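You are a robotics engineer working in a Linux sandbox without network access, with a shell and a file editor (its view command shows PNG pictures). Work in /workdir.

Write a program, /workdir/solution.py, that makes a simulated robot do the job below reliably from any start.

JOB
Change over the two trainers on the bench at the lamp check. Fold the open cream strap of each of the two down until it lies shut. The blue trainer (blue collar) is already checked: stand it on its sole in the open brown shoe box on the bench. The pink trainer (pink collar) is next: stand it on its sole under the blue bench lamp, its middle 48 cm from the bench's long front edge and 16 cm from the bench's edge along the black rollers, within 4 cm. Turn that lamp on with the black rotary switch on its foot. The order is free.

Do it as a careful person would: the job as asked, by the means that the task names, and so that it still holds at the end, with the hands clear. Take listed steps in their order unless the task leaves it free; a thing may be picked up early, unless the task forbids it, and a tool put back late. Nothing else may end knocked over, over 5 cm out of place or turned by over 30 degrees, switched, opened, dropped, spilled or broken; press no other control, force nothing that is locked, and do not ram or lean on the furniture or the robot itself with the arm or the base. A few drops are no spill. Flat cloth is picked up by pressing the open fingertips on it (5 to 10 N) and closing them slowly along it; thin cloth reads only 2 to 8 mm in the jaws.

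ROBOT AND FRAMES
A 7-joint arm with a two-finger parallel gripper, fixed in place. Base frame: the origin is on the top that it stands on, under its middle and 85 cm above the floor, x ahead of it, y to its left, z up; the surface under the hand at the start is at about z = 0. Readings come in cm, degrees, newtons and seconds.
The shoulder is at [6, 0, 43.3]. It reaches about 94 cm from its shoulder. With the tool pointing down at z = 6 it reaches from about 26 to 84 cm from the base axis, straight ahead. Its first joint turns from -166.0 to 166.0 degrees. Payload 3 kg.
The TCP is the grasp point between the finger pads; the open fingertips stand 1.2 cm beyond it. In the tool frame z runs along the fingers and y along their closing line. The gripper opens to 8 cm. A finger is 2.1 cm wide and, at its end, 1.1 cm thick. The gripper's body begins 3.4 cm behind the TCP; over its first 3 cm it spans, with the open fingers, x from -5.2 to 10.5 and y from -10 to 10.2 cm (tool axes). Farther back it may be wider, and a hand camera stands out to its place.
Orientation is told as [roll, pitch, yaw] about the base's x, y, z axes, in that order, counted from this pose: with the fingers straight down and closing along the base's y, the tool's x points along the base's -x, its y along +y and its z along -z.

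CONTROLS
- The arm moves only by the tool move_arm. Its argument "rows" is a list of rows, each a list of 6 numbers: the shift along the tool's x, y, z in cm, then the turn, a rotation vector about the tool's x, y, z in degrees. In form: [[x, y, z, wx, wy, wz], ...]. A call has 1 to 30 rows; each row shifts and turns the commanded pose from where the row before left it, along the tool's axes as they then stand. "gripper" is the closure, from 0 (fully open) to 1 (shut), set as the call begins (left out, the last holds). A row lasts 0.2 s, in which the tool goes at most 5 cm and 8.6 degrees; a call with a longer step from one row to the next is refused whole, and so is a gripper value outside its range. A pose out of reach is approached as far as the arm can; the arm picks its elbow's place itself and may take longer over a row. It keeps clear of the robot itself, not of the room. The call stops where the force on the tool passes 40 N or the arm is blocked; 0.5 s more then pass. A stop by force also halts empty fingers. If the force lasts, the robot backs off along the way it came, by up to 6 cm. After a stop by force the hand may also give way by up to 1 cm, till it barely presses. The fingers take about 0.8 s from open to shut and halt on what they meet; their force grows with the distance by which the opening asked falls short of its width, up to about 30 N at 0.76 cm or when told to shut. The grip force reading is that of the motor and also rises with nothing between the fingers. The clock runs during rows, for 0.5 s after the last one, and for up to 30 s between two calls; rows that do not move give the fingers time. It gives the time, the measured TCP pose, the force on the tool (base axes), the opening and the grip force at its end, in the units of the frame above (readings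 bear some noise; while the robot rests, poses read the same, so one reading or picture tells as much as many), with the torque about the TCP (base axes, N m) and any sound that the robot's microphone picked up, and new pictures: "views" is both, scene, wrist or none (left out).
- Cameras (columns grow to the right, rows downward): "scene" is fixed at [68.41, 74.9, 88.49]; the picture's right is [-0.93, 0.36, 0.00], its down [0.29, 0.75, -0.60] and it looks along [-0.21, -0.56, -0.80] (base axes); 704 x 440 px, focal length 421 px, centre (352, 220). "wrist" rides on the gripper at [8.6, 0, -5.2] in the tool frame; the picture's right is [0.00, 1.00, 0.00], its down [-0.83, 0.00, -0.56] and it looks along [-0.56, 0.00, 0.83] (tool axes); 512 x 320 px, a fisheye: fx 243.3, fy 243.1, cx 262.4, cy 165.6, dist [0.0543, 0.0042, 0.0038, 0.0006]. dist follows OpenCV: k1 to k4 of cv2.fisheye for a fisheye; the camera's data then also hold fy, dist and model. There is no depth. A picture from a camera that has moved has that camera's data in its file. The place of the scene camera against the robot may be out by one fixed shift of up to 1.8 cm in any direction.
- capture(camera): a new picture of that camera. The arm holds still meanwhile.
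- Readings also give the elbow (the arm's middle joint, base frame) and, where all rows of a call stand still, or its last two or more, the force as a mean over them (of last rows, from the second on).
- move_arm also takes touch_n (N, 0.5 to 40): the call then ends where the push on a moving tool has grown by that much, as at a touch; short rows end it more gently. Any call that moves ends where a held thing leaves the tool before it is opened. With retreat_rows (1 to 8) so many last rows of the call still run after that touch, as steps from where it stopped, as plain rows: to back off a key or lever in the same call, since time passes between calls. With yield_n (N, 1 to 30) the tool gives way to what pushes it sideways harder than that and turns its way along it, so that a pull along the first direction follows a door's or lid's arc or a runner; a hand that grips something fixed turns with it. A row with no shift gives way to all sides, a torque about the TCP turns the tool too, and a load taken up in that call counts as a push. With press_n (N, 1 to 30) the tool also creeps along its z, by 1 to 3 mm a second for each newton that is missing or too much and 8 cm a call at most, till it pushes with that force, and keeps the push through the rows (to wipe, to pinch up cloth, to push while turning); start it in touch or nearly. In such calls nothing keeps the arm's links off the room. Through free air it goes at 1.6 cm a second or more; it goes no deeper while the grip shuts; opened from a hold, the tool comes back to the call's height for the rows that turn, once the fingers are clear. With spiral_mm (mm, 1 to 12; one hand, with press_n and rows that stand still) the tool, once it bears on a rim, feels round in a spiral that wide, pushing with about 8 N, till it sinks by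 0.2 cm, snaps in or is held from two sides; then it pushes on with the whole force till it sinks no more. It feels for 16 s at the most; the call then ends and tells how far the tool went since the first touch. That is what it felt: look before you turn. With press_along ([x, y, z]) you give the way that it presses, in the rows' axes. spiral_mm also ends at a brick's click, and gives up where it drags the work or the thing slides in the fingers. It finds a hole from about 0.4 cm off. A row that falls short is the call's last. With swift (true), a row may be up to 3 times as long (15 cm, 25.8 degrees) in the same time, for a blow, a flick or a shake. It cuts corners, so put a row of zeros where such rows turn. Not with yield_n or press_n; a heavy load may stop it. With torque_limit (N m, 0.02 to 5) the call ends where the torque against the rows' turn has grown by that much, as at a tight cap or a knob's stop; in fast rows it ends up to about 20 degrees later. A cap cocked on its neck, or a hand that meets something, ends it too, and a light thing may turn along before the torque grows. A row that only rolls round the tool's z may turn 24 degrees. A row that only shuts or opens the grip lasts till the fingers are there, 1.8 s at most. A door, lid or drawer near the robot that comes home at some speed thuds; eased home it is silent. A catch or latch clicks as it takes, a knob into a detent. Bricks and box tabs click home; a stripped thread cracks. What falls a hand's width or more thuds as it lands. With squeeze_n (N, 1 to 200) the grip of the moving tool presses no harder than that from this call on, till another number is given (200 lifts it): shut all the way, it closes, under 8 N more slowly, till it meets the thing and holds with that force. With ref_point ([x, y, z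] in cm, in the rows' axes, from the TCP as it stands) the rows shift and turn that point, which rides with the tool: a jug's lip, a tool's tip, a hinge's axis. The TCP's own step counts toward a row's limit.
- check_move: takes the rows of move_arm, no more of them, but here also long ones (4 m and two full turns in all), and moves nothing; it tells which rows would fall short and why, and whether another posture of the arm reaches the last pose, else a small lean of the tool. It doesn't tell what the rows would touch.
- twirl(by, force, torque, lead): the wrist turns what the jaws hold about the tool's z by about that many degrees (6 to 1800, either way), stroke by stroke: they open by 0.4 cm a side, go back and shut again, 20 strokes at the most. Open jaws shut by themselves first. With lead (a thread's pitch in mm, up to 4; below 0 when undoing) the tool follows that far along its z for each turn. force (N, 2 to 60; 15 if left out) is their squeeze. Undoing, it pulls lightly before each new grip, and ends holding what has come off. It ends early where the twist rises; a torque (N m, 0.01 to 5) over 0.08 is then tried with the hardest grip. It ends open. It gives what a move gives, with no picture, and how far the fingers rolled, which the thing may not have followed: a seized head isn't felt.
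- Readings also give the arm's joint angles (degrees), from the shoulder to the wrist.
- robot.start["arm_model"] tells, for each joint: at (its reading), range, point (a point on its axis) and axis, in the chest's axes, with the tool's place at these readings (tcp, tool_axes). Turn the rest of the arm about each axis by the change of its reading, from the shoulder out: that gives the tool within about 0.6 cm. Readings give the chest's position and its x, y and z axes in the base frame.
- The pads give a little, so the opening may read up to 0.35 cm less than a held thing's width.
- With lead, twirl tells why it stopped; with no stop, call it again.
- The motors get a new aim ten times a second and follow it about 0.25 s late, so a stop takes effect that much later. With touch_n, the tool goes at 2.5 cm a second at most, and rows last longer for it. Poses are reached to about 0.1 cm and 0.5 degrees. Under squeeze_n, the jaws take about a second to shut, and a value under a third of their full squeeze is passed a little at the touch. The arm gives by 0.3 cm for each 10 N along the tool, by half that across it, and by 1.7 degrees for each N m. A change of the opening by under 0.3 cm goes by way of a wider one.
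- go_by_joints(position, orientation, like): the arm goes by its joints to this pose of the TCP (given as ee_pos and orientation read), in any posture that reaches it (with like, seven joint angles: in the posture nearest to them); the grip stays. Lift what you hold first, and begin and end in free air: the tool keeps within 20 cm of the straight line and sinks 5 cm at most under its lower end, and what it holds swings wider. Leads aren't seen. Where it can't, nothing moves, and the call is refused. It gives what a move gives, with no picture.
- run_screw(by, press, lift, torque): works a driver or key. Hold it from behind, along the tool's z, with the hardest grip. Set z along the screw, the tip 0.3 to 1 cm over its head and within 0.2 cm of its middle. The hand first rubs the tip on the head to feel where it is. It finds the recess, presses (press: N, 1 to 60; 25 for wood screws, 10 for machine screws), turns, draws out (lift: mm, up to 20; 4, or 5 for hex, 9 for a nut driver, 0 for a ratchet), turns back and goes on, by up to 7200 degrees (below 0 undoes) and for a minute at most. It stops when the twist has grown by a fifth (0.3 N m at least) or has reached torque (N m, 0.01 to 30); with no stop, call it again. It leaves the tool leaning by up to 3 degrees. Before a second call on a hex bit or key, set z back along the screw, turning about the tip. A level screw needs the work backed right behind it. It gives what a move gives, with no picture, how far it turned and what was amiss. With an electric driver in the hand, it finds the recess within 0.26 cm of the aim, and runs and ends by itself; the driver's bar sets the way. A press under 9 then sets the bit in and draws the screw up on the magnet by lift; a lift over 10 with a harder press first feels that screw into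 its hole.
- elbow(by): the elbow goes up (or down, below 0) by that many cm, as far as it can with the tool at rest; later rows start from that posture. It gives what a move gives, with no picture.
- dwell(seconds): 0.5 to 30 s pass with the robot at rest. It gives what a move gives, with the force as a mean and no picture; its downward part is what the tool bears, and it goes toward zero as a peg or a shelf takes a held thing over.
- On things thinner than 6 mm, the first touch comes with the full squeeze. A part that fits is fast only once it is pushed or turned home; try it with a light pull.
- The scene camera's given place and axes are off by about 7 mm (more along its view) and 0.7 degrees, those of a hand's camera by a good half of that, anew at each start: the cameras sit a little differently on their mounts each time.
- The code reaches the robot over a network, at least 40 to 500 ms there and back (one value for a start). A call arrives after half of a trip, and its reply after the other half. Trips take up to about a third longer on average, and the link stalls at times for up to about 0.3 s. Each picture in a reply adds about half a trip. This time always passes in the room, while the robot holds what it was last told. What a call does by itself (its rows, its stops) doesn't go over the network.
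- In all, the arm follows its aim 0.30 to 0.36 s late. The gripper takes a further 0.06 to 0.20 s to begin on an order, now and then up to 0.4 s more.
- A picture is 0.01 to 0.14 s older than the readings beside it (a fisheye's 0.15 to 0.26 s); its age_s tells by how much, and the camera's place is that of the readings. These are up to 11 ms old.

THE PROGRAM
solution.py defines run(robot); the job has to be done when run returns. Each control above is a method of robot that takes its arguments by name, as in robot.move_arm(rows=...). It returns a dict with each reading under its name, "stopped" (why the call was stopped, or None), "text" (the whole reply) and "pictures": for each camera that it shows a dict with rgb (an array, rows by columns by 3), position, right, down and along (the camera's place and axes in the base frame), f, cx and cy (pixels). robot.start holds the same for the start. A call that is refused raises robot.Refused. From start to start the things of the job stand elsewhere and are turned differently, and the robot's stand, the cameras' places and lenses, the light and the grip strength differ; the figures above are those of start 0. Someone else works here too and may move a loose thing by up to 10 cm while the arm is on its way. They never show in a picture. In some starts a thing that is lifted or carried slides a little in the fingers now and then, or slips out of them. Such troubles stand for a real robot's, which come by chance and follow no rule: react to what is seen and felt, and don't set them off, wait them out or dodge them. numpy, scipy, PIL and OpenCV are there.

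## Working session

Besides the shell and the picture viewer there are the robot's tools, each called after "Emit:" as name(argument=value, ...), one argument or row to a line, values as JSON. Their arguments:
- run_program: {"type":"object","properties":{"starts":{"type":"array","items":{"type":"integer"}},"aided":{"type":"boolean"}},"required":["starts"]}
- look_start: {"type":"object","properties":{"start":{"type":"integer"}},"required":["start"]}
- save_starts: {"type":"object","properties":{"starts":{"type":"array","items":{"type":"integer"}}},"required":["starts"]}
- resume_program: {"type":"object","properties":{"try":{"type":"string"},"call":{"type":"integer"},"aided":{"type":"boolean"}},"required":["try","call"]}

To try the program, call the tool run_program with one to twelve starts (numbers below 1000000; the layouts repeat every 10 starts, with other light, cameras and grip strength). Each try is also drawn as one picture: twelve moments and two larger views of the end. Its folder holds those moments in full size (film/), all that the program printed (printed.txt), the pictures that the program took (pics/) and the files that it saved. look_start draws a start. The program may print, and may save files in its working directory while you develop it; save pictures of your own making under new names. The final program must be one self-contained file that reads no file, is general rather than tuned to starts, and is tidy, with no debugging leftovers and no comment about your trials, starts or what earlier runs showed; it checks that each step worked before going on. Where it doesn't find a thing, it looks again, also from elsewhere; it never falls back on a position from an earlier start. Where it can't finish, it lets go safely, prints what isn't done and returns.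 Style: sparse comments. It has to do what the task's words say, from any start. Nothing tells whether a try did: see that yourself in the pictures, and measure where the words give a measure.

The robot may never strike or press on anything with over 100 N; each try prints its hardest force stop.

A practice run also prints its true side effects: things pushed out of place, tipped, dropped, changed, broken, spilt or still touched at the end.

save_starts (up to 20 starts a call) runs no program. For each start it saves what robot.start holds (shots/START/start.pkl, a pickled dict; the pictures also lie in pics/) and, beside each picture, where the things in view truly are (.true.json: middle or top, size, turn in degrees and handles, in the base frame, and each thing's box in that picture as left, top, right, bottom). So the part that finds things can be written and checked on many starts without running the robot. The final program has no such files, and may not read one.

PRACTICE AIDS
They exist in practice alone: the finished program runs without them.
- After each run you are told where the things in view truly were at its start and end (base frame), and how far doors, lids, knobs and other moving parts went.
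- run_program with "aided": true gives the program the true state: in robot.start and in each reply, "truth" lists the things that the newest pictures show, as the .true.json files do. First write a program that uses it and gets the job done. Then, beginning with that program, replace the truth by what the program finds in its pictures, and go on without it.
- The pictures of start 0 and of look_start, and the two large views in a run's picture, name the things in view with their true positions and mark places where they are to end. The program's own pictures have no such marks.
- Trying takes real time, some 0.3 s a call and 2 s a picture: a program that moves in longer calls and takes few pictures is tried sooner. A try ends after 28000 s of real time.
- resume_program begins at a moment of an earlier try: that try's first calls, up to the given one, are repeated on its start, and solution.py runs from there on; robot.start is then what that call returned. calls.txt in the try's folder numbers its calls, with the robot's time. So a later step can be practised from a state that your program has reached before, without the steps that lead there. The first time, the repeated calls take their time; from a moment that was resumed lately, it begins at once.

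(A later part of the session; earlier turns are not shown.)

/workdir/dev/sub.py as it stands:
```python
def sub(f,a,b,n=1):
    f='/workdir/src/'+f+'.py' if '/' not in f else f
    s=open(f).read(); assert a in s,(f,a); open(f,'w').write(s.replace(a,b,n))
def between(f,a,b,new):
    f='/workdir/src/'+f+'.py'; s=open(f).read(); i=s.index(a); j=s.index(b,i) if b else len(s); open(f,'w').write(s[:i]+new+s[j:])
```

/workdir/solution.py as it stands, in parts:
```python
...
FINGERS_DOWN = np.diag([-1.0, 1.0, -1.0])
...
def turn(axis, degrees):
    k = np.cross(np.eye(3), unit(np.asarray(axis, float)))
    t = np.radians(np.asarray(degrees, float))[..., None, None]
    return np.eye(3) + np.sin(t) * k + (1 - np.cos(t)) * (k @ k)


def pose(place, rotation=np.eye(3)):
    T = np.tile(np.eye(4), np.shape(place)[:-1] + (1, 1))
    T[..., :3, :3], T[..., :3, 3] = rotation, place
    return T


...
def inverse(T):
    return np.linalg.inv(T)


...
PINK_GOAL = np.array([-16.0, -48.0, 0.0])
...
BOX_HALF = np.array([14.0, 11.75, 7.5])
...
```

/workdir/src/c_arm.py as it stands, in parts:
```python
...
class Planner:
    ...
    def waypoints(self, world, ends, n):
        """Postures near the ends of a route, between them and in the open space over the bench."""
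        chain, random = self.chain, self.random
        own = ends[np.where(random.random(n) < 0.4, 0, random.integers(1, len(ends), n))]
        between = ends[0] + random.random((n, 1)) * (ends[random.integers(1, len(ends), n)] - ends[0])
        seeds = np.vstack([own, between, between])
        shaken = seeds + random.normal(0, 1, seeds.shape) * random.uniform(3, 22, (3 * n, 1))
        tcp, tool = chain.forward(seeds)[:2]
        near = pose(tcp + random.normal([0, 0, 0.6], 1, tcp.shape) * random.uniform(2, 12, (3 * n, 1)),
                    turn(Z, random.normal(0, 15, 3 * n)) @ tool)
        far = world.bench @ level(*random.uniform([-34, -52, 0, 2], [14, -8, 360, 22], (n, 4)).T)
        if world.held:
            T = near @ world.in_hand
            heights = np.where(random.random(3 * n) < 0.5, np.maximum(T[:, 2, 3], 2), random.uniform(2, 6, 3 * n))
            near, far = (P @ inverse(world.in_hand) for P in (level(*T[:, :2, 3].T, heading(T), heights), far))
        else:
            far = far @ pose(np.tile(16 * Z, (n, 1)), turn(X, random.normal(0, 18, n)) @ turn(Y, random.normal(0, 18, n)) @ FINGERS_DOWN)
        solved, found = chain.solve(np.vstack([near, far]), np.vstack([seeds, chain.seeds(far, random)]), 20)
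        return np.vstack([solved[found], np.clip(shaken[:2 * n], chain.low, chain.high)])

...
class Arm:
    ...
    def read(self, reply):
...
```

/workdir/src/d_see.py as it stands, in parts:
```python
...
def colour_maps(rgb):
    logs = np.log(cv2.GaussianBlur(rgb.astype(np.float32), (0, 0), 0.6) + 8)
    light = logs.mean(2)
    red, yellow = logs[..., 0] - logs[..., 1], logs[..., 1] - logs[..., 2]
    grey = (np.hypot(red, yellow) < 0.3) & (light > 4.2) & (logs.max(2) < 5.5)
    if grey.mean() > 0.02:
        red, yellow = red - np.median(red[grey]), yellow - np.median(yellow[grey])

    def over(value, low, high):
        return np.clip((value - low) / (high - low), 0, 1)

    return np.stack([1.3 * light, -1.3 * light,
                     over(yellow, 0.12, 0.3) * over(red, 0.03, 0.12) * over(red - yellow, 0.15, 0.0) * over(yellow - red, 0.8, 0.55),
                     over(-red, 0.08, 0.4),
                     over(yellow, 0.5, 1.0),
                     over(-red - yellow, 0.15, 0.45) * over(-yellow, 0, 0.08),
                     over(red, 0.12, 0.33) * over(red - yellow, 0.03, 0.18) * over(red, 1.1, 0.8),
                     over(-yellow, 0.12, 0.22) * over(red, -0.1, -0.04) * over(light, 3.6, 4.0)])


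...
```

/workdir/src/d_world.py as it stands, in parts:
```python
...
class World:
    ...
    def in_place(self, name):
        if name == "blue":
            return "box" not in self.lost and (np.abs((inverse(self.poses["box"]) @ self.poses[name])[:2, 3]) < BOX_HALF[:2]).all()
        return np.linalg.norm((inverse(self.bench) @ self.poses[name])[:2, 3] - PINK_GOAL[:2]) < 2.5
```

```bash
cd /workdir; cat src/e_job.py
```

```text
# ---------------------------------------------------------------- strokes

CAMERA = np.array([8.6, 0.0, -5.2])
SIGHT = np.array([-0.375, 0.0, 0.927])


def viewpoint(target, axes, distance):
    """The tool pose from which the hand camera sees the target clear of the fingers."""
    return pose(target - axes @ (distance * SIGHT + CAMERA), axes)


def fold_stroke(axes):
    """Tool poses in the trainer's frame: a view, then the shut fingertips carry one point of the strap round its hinge."""
    poses = []
    for a in np.linspace(STRAP_OPEN, 0, 8):
        middle, normal = turn(HINGE_AXIS, [a, a + 70]) @ Y
        across = unit(normal - axes[:, 2] * (normal @ axes[:, 2]))
        overlap = 0.6 * np.clip((a - 50) / 60, 0, 1)
        poses.append(pose(HINGE + STRAP_RADIUS * (middle + normal) + 1.25 * across + (overlap - 1.2) * axes[:, 2], axes))
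    shanks = np.vstack([HAND_BALLS, finger_balls(0)[[1, 2, 4, 5]]])
    for gap in (1.6, 2.3, 3.0):
        behind = shifted(poses[0], -gap * Y)
        if room_for(shanks, behind, OPEN_STRAP) > 0.7:
            return [viewpoint([0, -2, 7], axes, 22), shifted(behind, 6 * Z), behind, *poses, shifted(poses[-1], 5 * Z)]
    return None


def fold_task(world, name):
    strokes, costs = [], []
    for yaw, lean, roll in grid(range(0, 360, 30), (10, -5, 25), (0, -15, 15)):
        stroke = fold_stroke(hand(yaw, lean, roll))
        if stroke:
            strokes.append(world.poses[name] @ stroke)
            costs.append(abs(lean - 8) / 15 + abs(roll) / 10 + apart(stroke[2], stroke[3]) - 1.6)
    prisms = np.vstack([world.obstacles(name), placed(world.poses[name], TRAINER_CORE)])
    return Task(strokes, np.array(costs), prisms, finger_balls(0), 0.7)


def switch_stroke(axes, side):
    """Tool poses in the lamp's frame: one open finger sweeps the top of the switch's blade toward ON."""
    x, y, z = (grid(np.linspace(-1.05, 1.05, 8), side * np.linspace(4, 5.1, 5), np.linspace(-1.2, 1.2, 9)) @ axes.T).T
    for gap in np.arange(0.6, 1.25, 0.1):
        out = gap - y.min()
        up = 0.8 - z[y + out < 2.0].min()
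        if z[y + out < 1.2].min(initial=np.inf) + up > 1.6:
            break
    first, last = 1.2 - x[z + up < 2.2].min(), -1.3 - x[z + up < 1.2].min()
    places = [[first, out + 4, up + 5], [first, out, up + 2.5], [first, out, up], [last, out, up]]
    return [pose(KNOB + place, axes) for place in places]


def switch_task(world):
    options = grid((0, 15, 30, 45), (10, 20, 30, 40), range(60, 150, 20), (-1, 1))
    strokes = [switch_stroke(hand(yaw - 90, lean) @ turn(Z, spin + 90 * (side + 1)), side) for yaw, lean, spin, side in options]
    lamp = placed(world.poses["lamp"], LAMP[1:] + [block((-4.7, 4.7), (-10, -1.5), (0, 8.7))])
    return Task(world.poses["lamp"] @ strokes, np.abs(options[:, 1] - 30) / 20,
                np.vstack([world.obstacles("lamp"), lamp]), finger_balls(8), 1.0)


Grasp = namedtuple("Grasp", "part cost pose sag opening widths ways")


def collar_grasps():
    """Ways to hold a trainer across its collar, in the trainer's frame; its toe may then sag by some degrees."""
    ways = [[way, [0, 0, 3.3]] for way in ([0, 0, 7], [-4, 0, 6.5], [3.5, 0, 6.5], [0, 6, 4.5], [0, -6, 4.5], [-7, 0, 5], [0, 0, 13])]
    return [Grasp("collar", cost, pose([x, 0, z], hand(0, lean)), sag, 8.0, (4.8, 6.6), ways)
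            for cost, x, z, lean, sag in ((0, -6, 9.1, 9, 6), (0.6, -6.8, 8.7, 0, 11), (0.6, -5.2, 9.6, 18, 8))]


def sagged(grasp):
    return grasp._replace(pose=pose(grasp.pose[:3, 3], turn(Y, -grasp.sag) @ grasp.pose[:3, :3]))


def loop_grasps():
    """Ways to hold a trainer by the loop on its tongue, which need less room."""
    grasps = []
    for yaw, lean in grid((0, 180, 90, -90), (0, 15, -15, 30, -30, 45)):
        axes = (LOOP[:3, :3] if yaw % 180 else np.eye(3)) @ hand(yaw, lean)
        ways = [[way, 1.5 * Z] for way in (5 * Z, 3 * Z, Z - 5 * axes[:, 2], 2 * Z + 4 * axes[:, 0], 2 * Z - 4 * axes[:, 0])]
        if yaw != 180 or lean > -20:
            cost = 1.5 + (lean / 30) ** 2 + 0.3 * bool(yaw) + 0.7 * bool(yaw % 180)
            grasps.append(Grasp("loop", cost, pose(LOOP[:3, 3] + (0.1 + abs(lean) / 200) * Z, axes), 0, 5.5, (0.6, 2.6), ways))
    return grasps


def righting_task(world, name):
    """The shut fingertips come down on the upper edge of the sole and draw it over until the trainer stands."""
    side, prisms, strokes, costs = world.sides[name], world.obstacles(name), [], []
    rolling = np.array([resting(side, share) for share in np.linspace(1, 0.35, 6)])
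    shape = TRAINER + OPEN_STRAP * (name not in world.shut)
    for x, yaw, lean in grid((1, -2, 3.5), range(0, 360, 30), (0, 18, -15, 32)):
        axes = hand(yaw, lean)
        arc = pose(rolling[:, :3] @ [x, 4.4 * side, 1.5, 1] - 0.7 * side * Y - 1.2 * axes[:, 2], axes)
        if room_for(HAND_BALLS, inverse(rolling) @ arc, shape).min() > -0.8:
            strokes.append(world.poses[name] @ [shifted(arc[0], 4.5 * Z), *arc, shifted(arc[-1], 5 * Z + 0.5 * side * Y)])
            costs.append(abs(x - 1) / 2 + abs(lean) / 20)
    return Task(strokes, np.array(costs), prisms, finger_balls(0), 0.6)


def pick_task(world, name, grasp):
    """Each stroke comes in, grips at its third pose and lifts."""
    strokes = np.array([[world.poses[name] @ shifted(grasp.pose, by) for by in (*way, 0, 0)] for way in grasp.ways])
    strokes[:, 3, 2, 3] += 1.5
    fingers = finger_balls(grasp.opening)
    room = room_for(np.vstack([HAND_BALLS, fingers, finger_balls(0)]), strokes[:, 0], placed(world.poses[name], TRAINER))
    return Task(strokes[room > 0.8], grasp.cost + 0.15 * np.flatnonzero(room > 0.8), world.around(name), fingers, 0.6)


def free_places(world):
    """Poses on the open bench with room to work on the held trainer, and their costs."""
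    places = world.bench @ level(*grid(range(-30, -4, 4), range(-38, -12, 4), range(0, 360, 30)).T)
    room = room_for(np.vstack([world.balls(world.held), WORKING_ROOM]), places, np.vstack([world.obstacles(), STAND, TOO_NEAR]))
    costs = np.maximum(0, 4 - room) + 0.03 * apart(places, world.poses[world.held])
    costs += 5 * sum(apart(places, T) < 10 for T in world.cramped)
    best = np.argsort(costs)[:40]
    return places[best], costs[best]


def set_down_task(world, where):
    height, prisms = 4.0, world.obstacles()
    if where == "box":
        yaws, askew, aside, ahead = grid((0, 180), (0, -12, 12, -24, 24), (0, 0.08), (0, 0.8)).T
        goals = world.poses["box"] @ level(0, 0, yaws, BOX_FLOOR) @ level(ahead, aside * askew, askew)
        costs, height = np.abs(askew) / 24, BOX_HEIGHT + 2
    elif where == "lamp":
        yaws, forward = grid(range(0, 360, 15), (0, 1.5)).T
        goals, costs = world.bench @ level(PINK_GOAL[0], PINK_GOAL[1] + forward, yaws), np.abs(np.sin(np.radians(yaws))) + forward
    elif where == "here":
        goals, costs, height = [world.poses[world.held]], np.zeros(1), 1.5
        prisms = np.vstack([prisms, placed(world.bench, [block((-200, 200), (4, 100), (0, 4))])])
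    else:
        goals, costs = free_places(world)
    strokes = [[shifted(goal @ inverse(world.in_hand), z * Z) for z in np.linspace(height, 0, 5)] for goal in goals]
    return Task(np.array(strokes), costs, prisms, world.riders(), 0.7)


# ---------------------------------------------------------------- the job

Step = namedtuple("Step", "done ready action")


class Job:
    def __init__(self, robot):
        self.robot = robot
        self.arm = Arm(robot)
        self.planner = Planner(self.arm.chain)
        self.world = World(self.arm)
        self.pictures = {}
        self.surveyed = False
        self.destination = None
        self.held_width = 0.0
        self.regrips = 0
        self.gripped = Counter()

    def capture(self):
        self.pictures = {camera: self.world.picture(camera, self.robot.capture(camera=camera)["pictures"][camera])
                         for camera in ("scene", "wrist")}
        return self.pictures

    def look(self):
        self.capture()
        if self.world.held:
            self.world.fit_hold(self.pictures["wrist"])
        return self.world.update(self.pictures)

    def check_hold(self, play=0.2):
        name = self.world.held
        if name and (self.arm.opening < self.held_width / 2 or "left the tool" in str(self.arm.reply["stopped"])):
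            self.world.let_go()
            self.world.lose(name)
            self.world.dropped.add(name)
            self.arm.grip(8.0)
            raise Trouble(f"the {NAMES[name]} slipped out of the fingers")
        if name and abs(self.arm.opening - self.held_width) > play:
            self.held_width = self.arm.opening
            raise Trouble(f"the {NAMES[name]} slid in the fingers")

    def travel(self, corners):
        """Follows a route; tells whether the arm took all of it."""
        for corner in corners:
            for q in np.linspace(self.arm.q, corner, int(np.abs(corner - self.arm.q).max() / 45) + 2)[1:]:
                try:
                    stopped = self.arm.swing(q)
                except self.robot.Refused:
                    return False
                self.check_hold()
                if stopped:
                    self.planner.widen()
                    raise Trouble("the arm was stopped on its way")
        return True

    def approach(self, task):
        """Goes to the start of the best stroke that runs clear and tells which one it is."""
        for _ in range(3):
            found = self.planner.way(self.world, self.arm.q, task)
            if not found:
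                break
            if self.travel(found[1]):
                return found[0]
        raise NoWay("the arm found no clear way")

    def go_to_view(self, target, distance, lean=20):
        options = grid(range(0, 360, 30), (-15, 0, 15))
        strokes = [[viewpoint(target, hand(yaw, lean + more), distance)] for yaw, more in options]
        self.approach(Task(strokes, np.abs(options[:, 1]) / 15, self.world.obstacles(), self.world.riders(), 2.0))

    def find_bench(self):
        for _ in range(4):
            if self.world.find_bench(self.capture()):
                return self.world.update(self.pictures)
            self.arm.shift(-6 * unit(self.arm.pose[:3, 3] * [1, 1, 0]), step=0.5, touch_n=3)
        raise Trouble("the bench was not found")

    def survey(self):
        self.go_to_view(moved(self.world.bench, [-2, -24, 0]), 42, 15)
        self.world.find_bench(self.capture())
        self.world.update(self.pictures)
        self.surveyed = True

    def views(self, name):
        """Where to look for a thing, and from how far: where it was last, then all over the bench."""
        for distance in (28, 36):
            if name in self.world.poses:
                yield moved(self.world.poses[name], 7 * Z), distance
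        for x, y in ((-12, -18), (-14, -46), (14, -14), (-30, -30)):
            yield moved(self.world.bench, [x, y, 5]), 36

    def find(self, name):
        for target, distance in self.views(name):
            try:
                self.go_to_view(target, distance)
            except NoWay:
                continue
            if self.look().get(name) == "wrist":
                return
            self.world.lose(name)
        raise NoWay(f"the {NAMES[name]} was not found")

    def confirm(self, name):
        """Looks once more before a stroke; gives the small move that corrects the stroke."""
        expected, side = self.world.poses[name], self.world.sides[name]
        if self.look().get(name) != "wrist":
            self.find(name)
        elif apart(expected, self.world.poses[name]) < 1.5 and side == self.world.sides[name]:
            return self.world.poses[name] @ inverse(expected)
        raise Trouble(f"the {NAMES[name]} was not where it had been")

    def has_moved(self, name):
        expected = self.world.poses[name]
        self.look()
        if apart(expected, self.world.poses[name]) > 3:
            return True
        self.world.poses[name] = expected
        return False

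    def fold(self, name):
        arm, world = self.arm, self.world
        task = fold_task(world, name)
        try:
            k = self.approach(task)
        except NoWay:
            return self.carry(name, "aside")
        stroke = self.confirm(name) @ task.strokes[k]
        if arm.follow(stroke[1:2], 3.0, gripper=1.0) or arm.follow(stroke[2:3], 0.5, touch_n=4) or self.has_moved(name):
            arm.follow(stroke[1::-1])
            raise Trouble("the fingers did not get behind the strap")
        if arm.push(stroke[3:-1], 0.35, 8) and "click" not in arm.sounds:
            arm.shift(-1.2 * unit(Z + world.poses[name][:3, :3] @ STRAP_UP), step=0.25, touch_n=5)
        arm.follow([shifted(arm.pose, 5 * Z), stroke[0]], 3.0)
        if self.look().get(name) != "wrist":
            self.find(name)
        pressed_before = name in world.pressed
        world.pressed.add(name)
        if world.strap_likeness(name, self.pictures["wrist"]) < 0.5 or not ("click" in arm.sounds or pressed_before):
            raise Trouble(f"the strap of the {NAMES[name]} did not shut")
        world.shut.add(name)

    def switch_on(self):
        arm, world = self.arm, self.world
        task, expected = switch_task(world), world.poses["lamp"]
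        arm.grip(8.0)
        k = self.approach(task)
        self.look()
        world.fit_lamp(self.pictures["wrist"])
        stroke = world.poses["lamp"] @ inverse(expected) @ task.strokes[k]
        if arm.follow(stroke[1:3], 0.4, touch_n=3):
            arm.follow(stroke[1::-1])
            raise Trouble("the finger met something beside the switch")
        arm.push(np.linspace(stroke[2], stroke[3], 13)[1:], 0.07, 10)
        arm.shift(world.poses["lamp"][:3, :3] @ [0.3, 0, 2.5], step=0.5)
        arm.follow(stroke[:1])
        self.check_lamp()
        if not world.lit:
            raise Trouble("the lamp did not come on")

    def check_lamp(self):
        self.go_to_view(moved(self.world.bench, PINK_GOAL), 30)
        self.look()
        self.world.lit = self.world.glow(self.pictures) > 0.2

    def cost_of_setting_down(self, name, where, grasp, q):
        holds = [grasp, sagged(grasp)] if grasp.sag else [grasp]
        tasks = [set_down_task(self.world.holding(name, hold), where) for hold in holds]
        return max(self.planner.postures(task, q)[2].min(initial=np.inf) for task in tasks)

    def holds(self, name, where, grasps):
        """Ways to take a trainer that leave room to stand it there, the best first: grasp, stroke and posture."""
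        options, holds = [], []
        for grasp in grasps:
            task = pick_task(self.world, name, grasp)
            index, q, cost = self.planner.postures(task, self.arm.q)
            if len(index):
                picks = [(cost[k], task.strokes[index[k]], q[k]) for k in self.planner.varied(q, cost, 2)]
                options.append((cost.min(), grasp, picks))
        for least, grasp, picks in sorted(options, key=lambda option: option[0]):
            if len(holds) < 6 or least < min(hold[0] for hold in holds) - 0.5:
                there = self.cost_of_setting_down(name, where, grasp, picks[0][2])
                holds += [(cost + there, grasp, stroke, q) for cost, stroke, q in picks if there < np.inf]
        return [hold[1:] for hold in sorted(holds, key=lambda hold: hold[0])]

    def reach_for(self, name, where, grasps):
        """Goes to where the trainer can be taken and carried there; gives the grasp and its stroke, or None."""
        world, planner = self.world, self.planner
        for grasp, stroke, q in self.holds(name, where, grasps)[:6]:
            lifted, future = q[None], world.holding(name, grasp)
            for target in stroke:
                lifted = self.arm.chain.solve(target[None], lifted, 5)[0]
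            if planner.way(future, lifted[0], set_down_task(future, where), (1, 2)):
                found = planner.route(world, self.arm.q, q[None], 0, 1) or planner.route(world, self.arm.q, q[None], 0, 3)
                if found and self.travel(found[1]):
                    return grasp, self.confirm(name) @ stroke
        return None

    def close_on(self, name, stroke, grasp):
        """Comes in along a stroke's first three poses and grips."""
        arm = self.arm
        arm.grip(grasp.opening)
        if not arm.follow(stroke[1:3], 0.5, touch_n=4) or apart(arm.pose, stroke[2], 0) < 0.6:
            arm.grip(0)
            if grasp.widths[0] < arm.opening < grasp.widths[1]:
                return
            arm.grip(grasp.opening)
        arm.follow(stroke[1::-1])
        raise Trouble(f"the fingers got no hold on the {NAMES[name]}")

    def pick(self, name, grasp, stroke):
        arm, world = self.arm, self.world
        self.gripped[name, grasp.part] += 1
        self.close_on(name, stroke, grasp)
        self.held_width = arm.opening
        world.held, world.in_hand = name, inverse(arm.pose) @ world.poses[name]
        world.grasp = grasp._replace(pose=inverse(world.in_hand))
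        world.fallen.discard(name)
        arm.follow(stroke[3:], 0.4)
        self.check_hold()
        self.look()

    def set_down(self, where):
        arm, world = self.arm, self.world
        for _ in range(4):
            task = set_down_task(world, where)
            k = self.approach(task)
            goal, box = task.strokes[k] @ world.in_hand, world.poses["box"]
            self.look()
            if where == "box":
                goal = world.poses["box"] @ inverse(box) @ goal
            stroke = goal @ inverse(world.in_hand)
            if apart(stroke[-1], task.strokes[k][-1]) < 1:
                break
        arm.follow(stroke[:1], 1.0)
        arm.follow([shifted(stroke[-1], -1.5 * Z)], max(0.5, apart(stroke[0], stroke[-1]) / 26), touch_n=5)
        self.check_hold(1.0)
        if arm.pose[2, 3] > stroke[-1][2, 3] + 3:
            arm.follow(stroke[:1], 1.0)
            raise Trouble(f"the {NAMES[world.held]} met something on its way down")
        world.dropped.discard(world.held)
        world.let_go()
        arm.grip(world.grasp.opening)
        arm.shift(max(4, stroke[0, 2, 3] - arm.pose[2, 3]) * Z, step=1.5)

    def take(self, name, where):
        """Picks a trainer up; if it is hemmed in, it is to go to a free place on the bench first."""
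        world = self.world
        if where != "aside" and world.in_place(name):
            places = ["here"]
        else:
            places = dict.fromkeys([where, "aside"])
        if "box" in places:
            self.find("box")
        grasps = [grasp._replace(cost=grasp.cost + 1.5 * self.gripped[name, grasp.part])
                  for grasp in collar_grasps() + loop_grasps()]
        for place in places:
            if place == "aside":
                world.cramped.append(world.poses[name])
            taken = self.reach_for(name, place, grasps)
            if taken:
                self.destination = place
                return self.pick(name, *taken)
        self.find(name)
        raise NoWay(f"no grasp suits the {NAMES[name]}")

    def deliver(self):
        """Stands the held trainer where it is to go; if it has slid far, where it is, for a new grip."""
        name, places = self.world.held, [self.destination, "aside", "here"]
        if self.world.slid() and self.regrips < 4:
            self.regrips += 1
            places.insert(0, "here")
        for place in places:
            try:
                self.set_down(place)
            except NoWay:
                continue
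            return self.find(name)
        raise NoWay(f"there is no room for the {NAMES[name]}")

    def carry(self, name, where):
        self.take(name, where)
        self.deliver()

    def stand_up(self, name):
        arm, world = self.arm, self.world
        task = righting_task(world, name)
        stroke = task.strokes[self.approach(task)]
        arm.grip(0)
        if arm.follow([shifted(stroke[1], -1.2 * Z)], 0.3, touch_n=2.5) and apart(arm.pose, stroke[1], 0) < 1.5:
            arc = arm.pose @ inverse(stroke[1]) @ stroke[[1] * 5 + [2, 3, 4, 5, 6]]
            arm.follow(arc, 0.3, press_n=4.5, press_along=(-arm.pose[2, :3]).tolist())
            arm.follow([arm.pose @ inverse(stroke[-2]) @ stroke[-1]], 1.0)
        else:
            arm.follow(stroke[:1])
        world.lose(name)

    def steps(self):
        """The steps that are not done yet."""
        world = self.world
        stood = {name for name in TRAINERS if world.stands(name) and world.in_place(name)}
        settled, shut = stood - world.dropped, world.shut
        steps = {
            "shut the strap of the blue trainer": Step("blue" in shut, True, partial(self.fold, "blue")),
            "stand the blue trainer in the box": Step("blue" in settled, "blue" in shut, partial(self.carry, "blue", "box")),
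            "shut the strap of the pink trainer": Step("pink" in shut, True, partial(self.fold, "pink")),
            "turn the lamp on": Step(world.lit, True, self.switch_on),
            "stand the pink trainer under the lamp": Step("pink" in settled, "blue" in stood and "pink" in shut,
                                                          partial(self.carry, "pink", "lamp"))}
        return {text: step for text, step in steps.items() if not step.done}

    def inspect(self):
        for name in TRAINERS:
            self.find(name)
            if self.world.stands(name) and self.world.strap_likeness(name, self.pictures["wrist"]) < 0.3:
                self.world.shut.discard(name)
        self.world.lit = self.world.glow(self.pictures) > 0.15

    def next_step(self, tries):
        """What to do next, as a text and an action; no text when all is done."""
        world = self.world
        if not self.surveyed:
            return "look over the bench", self.survey
        if not self.steps():
            self.inspect()
        steps = {f"find the {NAMES[name]}": partial(self.find, name) for name in sorted(world.lost)}
        steps = steps or {f"stand the {NAMES[name]} up": partial(self.stand_up, name) for name in TRAINERS if world.sides[name]}
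        steps = steps or {text: step.action for text, step in self.steps().items() if step.ready}
        return min(steps.items(), key=lambda step: tries[step[0]] // 4, default=(None, None))

    def work(self):
        self.find_bench()
        tries, text = Counter(), None
        for _ in range(45):
            try:
                text, action = (text, self.deliver) if self.world.held else self.next_step(tries)
                if not text or tries[text] >= 12:
                    return
                self.planner.variety = min(tries[text], 3) / 2
                tries[text] += 1
                action()
            except (Trouble, self.robot.Refused) as trouble:
                print(trouble)
                tries[text] += 3 * isinstance(trouble, NoWay)
                self.look()

    def leave(self):
        """Lets go of what is still held."""
        if self.world.held:
            try:
                self.set_down("aside")
            except Trouble:
                self.arm.shift(-25 * Z, step=0.5, touch_n=5)
                self.arm.grip(8.0)
                self.arm.shift(8 * Z)


def run(robot):
    job = Job(robot)
    try:
        job.work()
    except Trouble as trouble:
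        print(trouble)
    job.leave()
    for text in job.steps():
        print("Not done:", text)
```

```bash
cd /workdir; cp solution.py /tmp/before.py; cat > /tmp/w.py <<'EOF'
exec(open('/workdir/dev/sub.py').read())
def s(f,a,b):
    t=open(f).read(); assert t.count(a)==1,(f,a); open(f,'w').write(t.replace(a,b))
s('src/c_arm.py',"""            far = far @ pose(np.tile(16 * Z, (n, 1)), turn(X, random.normal(0, 18, n)) @ turn(Y, random.normal(0, 18, n)) @ FINGERS_DOWN)
""","""            lean = turn(X, random.normal(0, 18, n)) @ turn(Y, random.normal(0, 18, n))
            far = far @ pose(np.tile(16 * Z, (n, 1)), lean @ FINGERS_DOWN)
""")
s('src/d_see.py',"""over(yellow, 0.12, 0.3) * over(red, 0.03, 0.12) * over(red - yellow, 0.15, 0.0) * over(yellow - red, 0.8, 0.55),
""","""over(yellow, 0.12, 0.3) * over(red, 0.03, 0.12)
                     * over(red - yellow, 0.15, 0.0) * over(yellow - red, 0.8, 0.55),
""")
s('src/d_world.py',"""            return "box" not in self.lost and (np.abs((inverse(self.poses["box"]) @ self.poses[name])[:2, 3]) < BOX_HALF[:2]).all()
""","""            place = (inverse(self.poses["box"]) @ self.poses[name])[:2, 3]
            return "box" not in self.lost and (np.abs(place) < BOX_HALF[:2]).all()
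""")
s('src/e_job.py',"""    ways = [[way, [0, 0, 3.3]] for way in ([0, 0, 7], [-4, 0, 6.5], [3.5, 0, 6.5], [0, 6, 4.5], [0, -6, 4.5], [-7, 0, 5], [0, 0, 13])]
""","""    starts = [0, 0, 7], [-4, 0, 6.5], [3.5, 0, 6.5], [0, 6, 4.5], [0, -6, 4.5], [-7, 0, 5], [0, 0, 13]
    ways = [[start, [0, 0, 3.3]] for start in starts]
""")
EOF
python /tmp/w.py; grep -n "def in_place" -B12 -A8 src/d_world.py; grep -n 'poses\["box"\] =\|self.poses = \|self.lost = ' src/*.py
```

```text
202-        if self.lost:
203-            parts.append(placed(self.bench, [block((-42, 40), (-66, 6), (0, BOX_HEIGHT))]))
204-        return np.vstack(parts)
205-
206-    def around(self, name):
207-        """What the hand has to keep clear of when it takes a trainer."""
208-        strap = [] if name in self.shut else [placed(self.poses[name], OPEN_STRAP)]
209-        return np.vstack([self.obstacles(name), *strap])
210-
211-    def stands(self, name):
212-        return name not in self.lost and name != self.held and not self.sides[name]
213-
214:    def in_place(self, name):
215-        if name == "blue":
216-            place = (inverse(self.poses["box"]) @ self.poses[name])[:2, 3]
217-            return "box" not in self.lost and (np.abs(place) < BOX_HALF[:2]).all()
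218-        return np.linalg.norm((inverse(self.bench) @ self.poses[name])[:2, 3] - PINK_GOAL[:2]) < 2.5
219-
220-
src/d_world.py:21:        self.poses = {}
```

```bash
cd /workdir; cat src/d_world.py
```

```text
MOUNT = pose([8.63, 0, -5.13], [[0, -0.827, -0.5621], [1, 0, 0], [0, -0.5621, 0.827]])
FLAT = np.array([2, 2, 0.01, 0.01, 0.01, 12])
TRAINERS = ("blue", "pink")
NAMES = {"blue": "blue trainer", "pink": "pink trainer", "box": "shoe box"}
COLOURS = {"blue": BLUE, "pink": PINK, "box": BROWN}
HELD = np.array([0.7, 0.4, 0.7, 2, 10, 1.5])
FOUND, KEPT = 0.43, 0.3
NEAR = level(*grid(range(-3, 4), range(-3, 4), range(-16, 17, 8)).T)
COLLAR = np.array([-6.5, 0, 10.5])


class World:
    """What is known of the bench and the things on it, in the base frame."""

    def __init__(self, arm):
        self.arm = arm
        self.errors = {"scene": np.zeros(6), "wrist": np.zeros(6)}
        self.mount_likeness = 0.0
        self.survey = []
        self.bench = None
        self.poses = {}
        self.sides = Counter()
        self.lost, self.fallen, self.dropped = set(COLOURS), set(), set()
        self.pressed, self.shut = set(), set()
        self.cramped = []
        self.lit = False
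        self.held = self.grasp = self.in_hand = None

    def balls(self, name):
        return TRAINER_BALLS if name in self.shut else np.vstack([TRAINER_BALLS, STRAP_BALLS])

    def riders(self):
        if not self.held:
            return np.vstack([finger_balls(self.arm.opening), finger_balls(8)])
        return np.vstack([finger_balls(self.grasp.opening), riding_balls(self.in_hand, self.balls(self.held))])

    def holding(self, name, grasp):
        """The world as it would be with that trainer in the hand."""
        future = copy(self)
        future.held, future.grasp, future.in_hand = name, grasp, inverse(grasp.pose)
        return future

    def let_go(self):
        self.poses[self.held], self.held = footing(self.arm.pose @ self.in_hand), None

    def slid(self):
        return apart(inverse(self.in_hand), self.grasp.pose, 1) > 1.1

    def picture(self, camera, data):
        if camera == "wrist" and not self.held and self.mount_likeness < 0.9:
            self.calibrate_hand(data)
        picture = Picture(data, self.errors[camera])
        if camera == "wrist":
            picture.cover(riding_balls(self.arm.pose, finger_balls(self.arm.opening)))
        else:
            centres, radii = self.arm.chain.balls(self.arm.q[None], self.riders())
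            picture.cover(np.column_stack([centres[0], radii + 0.6]))
        return picture

    def calibrate_hand(self, data):
        """Tells from the fingers how the hand camera really sits."""
        picture, spots = Picture(data), fingers_look(self.arm.opening)
        picture.camera = MOUNT
        shifts = grid(*[np.arange(-1.2, 1.21, 0.15)] * 2, np.arange(-1.25, 1.3, 0.25))
        scores = likeness([picture], spots, MOUNT @ pose(-shifts) @ inverse(MOUNT), 0.25)
        guess = np.r_[shifts[np.argmax(scores - 0.05 * (shifts ** 2).sum(1))], 0, 0, 0]

        def tool(x):
            return MOUNT @ inverse(nudge(guess + x)) @ inverse(MOUNT)

        x = fit([(picture, spots, tool)], [0.5] * 3 + [0.2] * 3, (0.2, 0.1, 0.1))
        score = likeness([picture], spots, [tool(x)], 0.15)[0] / 0.89
        if score > max(0.6, self.mount_likeness):
            self.mount_likeness, self.errors["wrist"] = score, guess + x

    def find_bench(self, pictures):
        """Fits the bench, and how the fixed camera really sits, to all pictures so far; tells how well it fits."""
        self.survey += pictures.items()
        spots = np.concatenate([bench_look(), carried(pose(LAMP_FOOT), lamp_look())])
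        seen = [picture for _, picture in self.survey]
        for camera, picture in self.survey:
            picture.camera = picture.given @ nudge(self.errors[camera])
        guesses = [self.bench]
        if self.bench is None:
            poses = inverse(level(*grid(range(-85, -25, 3), range(-66, -10, 3), range(-105, 106, 3)).T))
            guesses = peaks(poses, likeness(seen, bench_look()[::2], poses, 4, 1.0), 6, 10)
        fits = []
        for guess in guesses:
            def bench(x):
                return guess @ pose([-10, -40, 0]) @ level(*x[:3]) @ pose([10, 40, 0])

            def as_seen(camera, picture):
                if camera == "wrist":
                    return bench
                return lambda x: picture.camera @ inverse(picture.given @ nudge(x[3:])) @ bench(x)

            views = [(picture, spots, as_seen(camera, picture)) for camera, picture in self.survey]
            x = fit(views, [5, 5, 5, 1.2, 1.2, 1.2, 0.5, 0.5, 0.5], (5, 4, 3, 2, 1.5, 1, 0.7, 0.5))
            total, count = sum(picture.match(spots, [where(x)], 0.8)[:, 0] for picture, _, where in views)
            fits.append((total / (count + 0.5 * len(spots)), bench(x), x[3:]))
        score, bench, error = max(fits, key=lambda found: found[0])
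        if score > 0.15:
            self.bench, self.errors["scene"] = bench, error
            self.poses["lamp"] = bench @ pose(LAMP_FOOT)
            for camera, picture in self.survey:
                picture.camera = picture.given @ nudge(self.errors[camera])
        return score > 0.15

    def look_of(self, name, side=0):
        if name == "box":
            return box_look()
        parts = [trainer_look(COLOURS[name])] + [strap_look()] * (name in self.shut) + [flank_look(COLOURS[name])] * abs(side)
        return carried(resting(side), np.concatenate(parts))

    def places(self, name, side, picture):
        """The poses on the bench that the colours in the picture leave open for a thing."""
        if name == "box":
            poses, mark = level(*grid(range(-45, 40, 2), range(-60, 4, 2), range(0, 180, 6)).T), 7 * Z
        else:
            poses = level(*grid(np.arange(-50, 35, 1.2), np.arange(-76, 4, 1.2), range(0, 360, 10)).T)
            mark = moved(resting(side), [0, 3.8 * side, 3.6] if side else COLLAR)
        return self.bench @ poses[picture.shows(COLOURS[name], moved(self.bench, poses[:, :3] @ np.r_[mark, 1]))]

    def is_taken(self, name, T):
        """Whether the other trainer is there; the lamp's light makes pink look blue."""
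        return name in TRAINERS and any(apart(T, self.poses[other], 0) < 4.5 for other in set(TRAINERS) - {name} - self.lost)

    def locate(self, name, picture, anywhere):
        """The thing's pose in the picture and the side that it rests on, or None; it is sought near its last pose first."""
        known, side = self.poses.get(name), self.sides[name]
        found, needed = None, FOUND
        if known is not None:
            spots = self.look_of(name, side)
            score, T = settle(picture, spots, known, FLAT)
            found, needed = (T, side) if score > KEPT else None, max(FOUND, score + 0.05)
            if likeness([picture], spots, [T], wary=0.02)[0] > 0.6:
                return found
        for side in (0, -1, 1) if name in self.fallen else (0,):
            poses = self.places(name, side, picture) if anywhere or name in self.fallen else known @ NEAR
            score, T = search(picture, self.look_of(name, side), poses, FLAT)
            if score > needed and not self.is_taken(name, T):
                flipped = name == "box" and known is not None and T[:3, 0] @ known[:3, 0] < 0
                found, needed = (T @ level(0, 0, 180 * flipped), side), score
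        return found

    def update(self, pictures):
        """Finds the things anew and tells which camera saw each; the hand camera is the more exact one."""
        seen = {}
        for camera, picture in pictures.items():
            for name in COLOURS:
                found = name != self.held and self.locate(name, picture, name not in seen)
                if found:
                    seen[name] = camera
                    if camera == "wrist" or name in self.lost or apart(found[0], self.poses[name]) > 2:
                        self.poses[name], self.sides[name] = found
        self.lost -= {name for name, camera in seen.items() if camera == "wrist" or name not in self.fallen}
        return seen

    def lose(self, name):
        self.lost.add(name)
        self.fallen |= {name} & set(TRAINERS)

    def fit_hold(self, picture):
        """Finds how the trainer sits in the fingers."""
        spots, tool = self.look_of(self.held), self.arm.pose
        turns = [turn(Y, angle) for angle in (0, -10, 10, -22, 22)]
        guesses = np.array([tool @ pose([0, 0, 0], R) @ self.in_hand for R in turns])
        score, T = max((settle(picture, spots, guess, HELD, inverse(self.in_hand)) for guess in guesses),
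                       key=lambda found: found[0] - 0.05 * apart(found[1], guesses[0]))
        if score > KEPT:
            self.in_hand = inverse(tool) @ T
        self.poses[self.held] = footing(tool @ self.in_hand)

    def fit_lamp(self, picture):
        score, T = settle(picture, lamp_look(), self.bench @ pose(LAMP_FOOT), FLAT * [0.4, 0.4, 1, 1, 1, 0.1])
        if score > KEPT:
            self.poses["lamp"] = T

    def strap_likeness(self, name, picture):
        return likeness([picture], strap_look(), [self.poses[name]], 0.6)[0]

    def glow(self, pictures):
        """The share of the bench under the lamp that the pictures show in violet light."""
        points = moved(self.poses["lamp"], grid(range(-10, 11, 2), range(12, 33, 2), [0]))
        violet = count = 0
        for picture in pictures.values():
            cells = picture.cells(picture.pixels(moved(inverse(picture.camera), points)))
            violet += picture.maps[VIOLET].take(cells) @ picture.free.take(cells)
            count += picture.free.take(cells).sum()
        return violet / (count + 10)

    def obstacles(self, without=None):
        parts = [placed(self.bench, BENCH)]
        for name, T in self.poses.items():
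            if name in (without, self.held):
                continue
            if self.sides[name]:
                shape = [block((-11.8, 11.8), (0, -14 * self.sides[name]), (0, 10 if name in self.shut else 12.5), 2)]
            else:
                shape = {"lamp": LAMP, "box": BOX}.get(name) or TRAINER + OPEN_STRAP * (name not in self.shut)
            parts.append(placed(T, shape))
        if self.lost:
            parts.append(placed(self.bench, [block((-42, 40), (-66, 6), (0, BOX_HEIGHT))]))
        return np.vstack(parts)

    def around(self, name):
        """What the hand has to keep clear of when it takes a trainer."""
        strap = [] if name in self.shut else [placed(self.poses[name], OPEN_STRAP)]
        return np.vstack([self.obstacles(name), *strap])

    def stands(self, name):
        return name not in self.lost and name != self.held and not self.sides[name]

    def in_place(self, name):
        if name == "blue":
            place = (inverse(self.poses["box"]) @ self.poses[name])[:2, 3]
            return "box" not in self.lost and (np.abs(place) < BOX_HALF[:2]).all()
        return np.linalg.norm((inverse(self.bench) @ self.poses[name])[:2, 3] - PINK_GOAL[:2]) < 2.5
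```

```bash
cd /workdir; cat > /tmp/w.py <<'EOF'
def s(f,a,b):
    t=open(f).read(); assert t.count(a)==1,(f,a); open(f,'w').write(t.replace(a,b))
s('src/d_world.py',"""        if name == "blue":
            place = (inverse(self.poses["box"]) @ self.poses[name])[:2, 3]
            return "box" not in self.lost and (np.abs(place) < BOX_HALF[:2]).all()
        return np.linalg.norm((inverse(self.bench) @ self.poses[name])[:2, 3] - PINK_GOAL[:2]) < 2.5
""","""        if name == "pink":
            return np.linalg.norm((inverse(self.bench) @ self.poses[name])[:2, 3] - PINK_GOAL[:2]) < 2.5
        return "box" not in self.lost and (np.abs((inverse(self.poses["box"]) @ self.poses[name])[:2, 3]) < BOX_HALF[:2]).all()
""")
EOF
python /tmp/w.py; dev/build; diff /tmp/before.py solution.py; awk 'length>130{print FILENAME": "FNR": "length}' solution.py; md5sum solution.py
```

```text
362c362,363
<             far = far @ pose(np.tile(16 * Z, (n, 1)), turn(X, random.normal(0, 18, n)) @ turn(Y, random.normal(0, 18, n)) @ FINGERS_DOWN)
---
>             lean = turn(X, random.normal(0, 18, n)) @ turn(Y, random.normal(0, 18, n))
>             far = far @ pose(np.tile(16 * Z, (n, 1)), lean @ FINGERS_DOWN)
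632c633,634
<                      over(yellow, 0.12, 0.3) * over(red, 0.03, 0.12) * over(red - yellow, 0.15, 0.0) * over(yellow - red, 0.8, 0.55),
---
>                      over(yellow, 0.12, 0.3) * over(red, 0.03, 0.12)
>                      * over(red - yellow, 0.15, 0.0) * over(yellow - red, 0.8, 0.55),
992,994c994,996
<         if name == "blue":
<             return "box" not in self.lost and (np.abs((inverse(self.poses["box"]) @ self.poses[name])[:2, 3]) < BOX_HALF[:2]).all()
<         return np.linalg.norm((inverse(self.bench) @ self.poses[name])[:2, 3] - PINK_GOAL[:2]) < 2.5
---
>         if name == "pink":
>             return np.linalg.norm((inverse(self.bench) @ self.poses[name])[:2, 3] - PINK_GOAL[:2]) < 2.5
>         return "box" not in self.lost and (np.abs((inverse(self.poses["box"]) @ self.poses[name])[:2, 3]) < BOX_HALF[:2]).all()
1061c1063,1064
<     ways = [[way, [0, 0, 3.3]] for way in ([0, 0, 7], [-4, 0, 6.5], [3.5, 0, 6.5], [0, 6, 4.5], [0, -6, 4.5], [-7, 0, 5], [0, 0, 13])]
---
>     starts = [0, 0, 7], [-4, 0, 6.5], [3.5, 0, 6.5], [0, 6, 4.5], [0, -6, 4.5], [-7, 0, 5], [0, 0, 13]
>     ways = [[start, [0, 0, 3.3]] for start in starts]
4a801d45e98b045ba362e52138ac0e72  solution.py
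```

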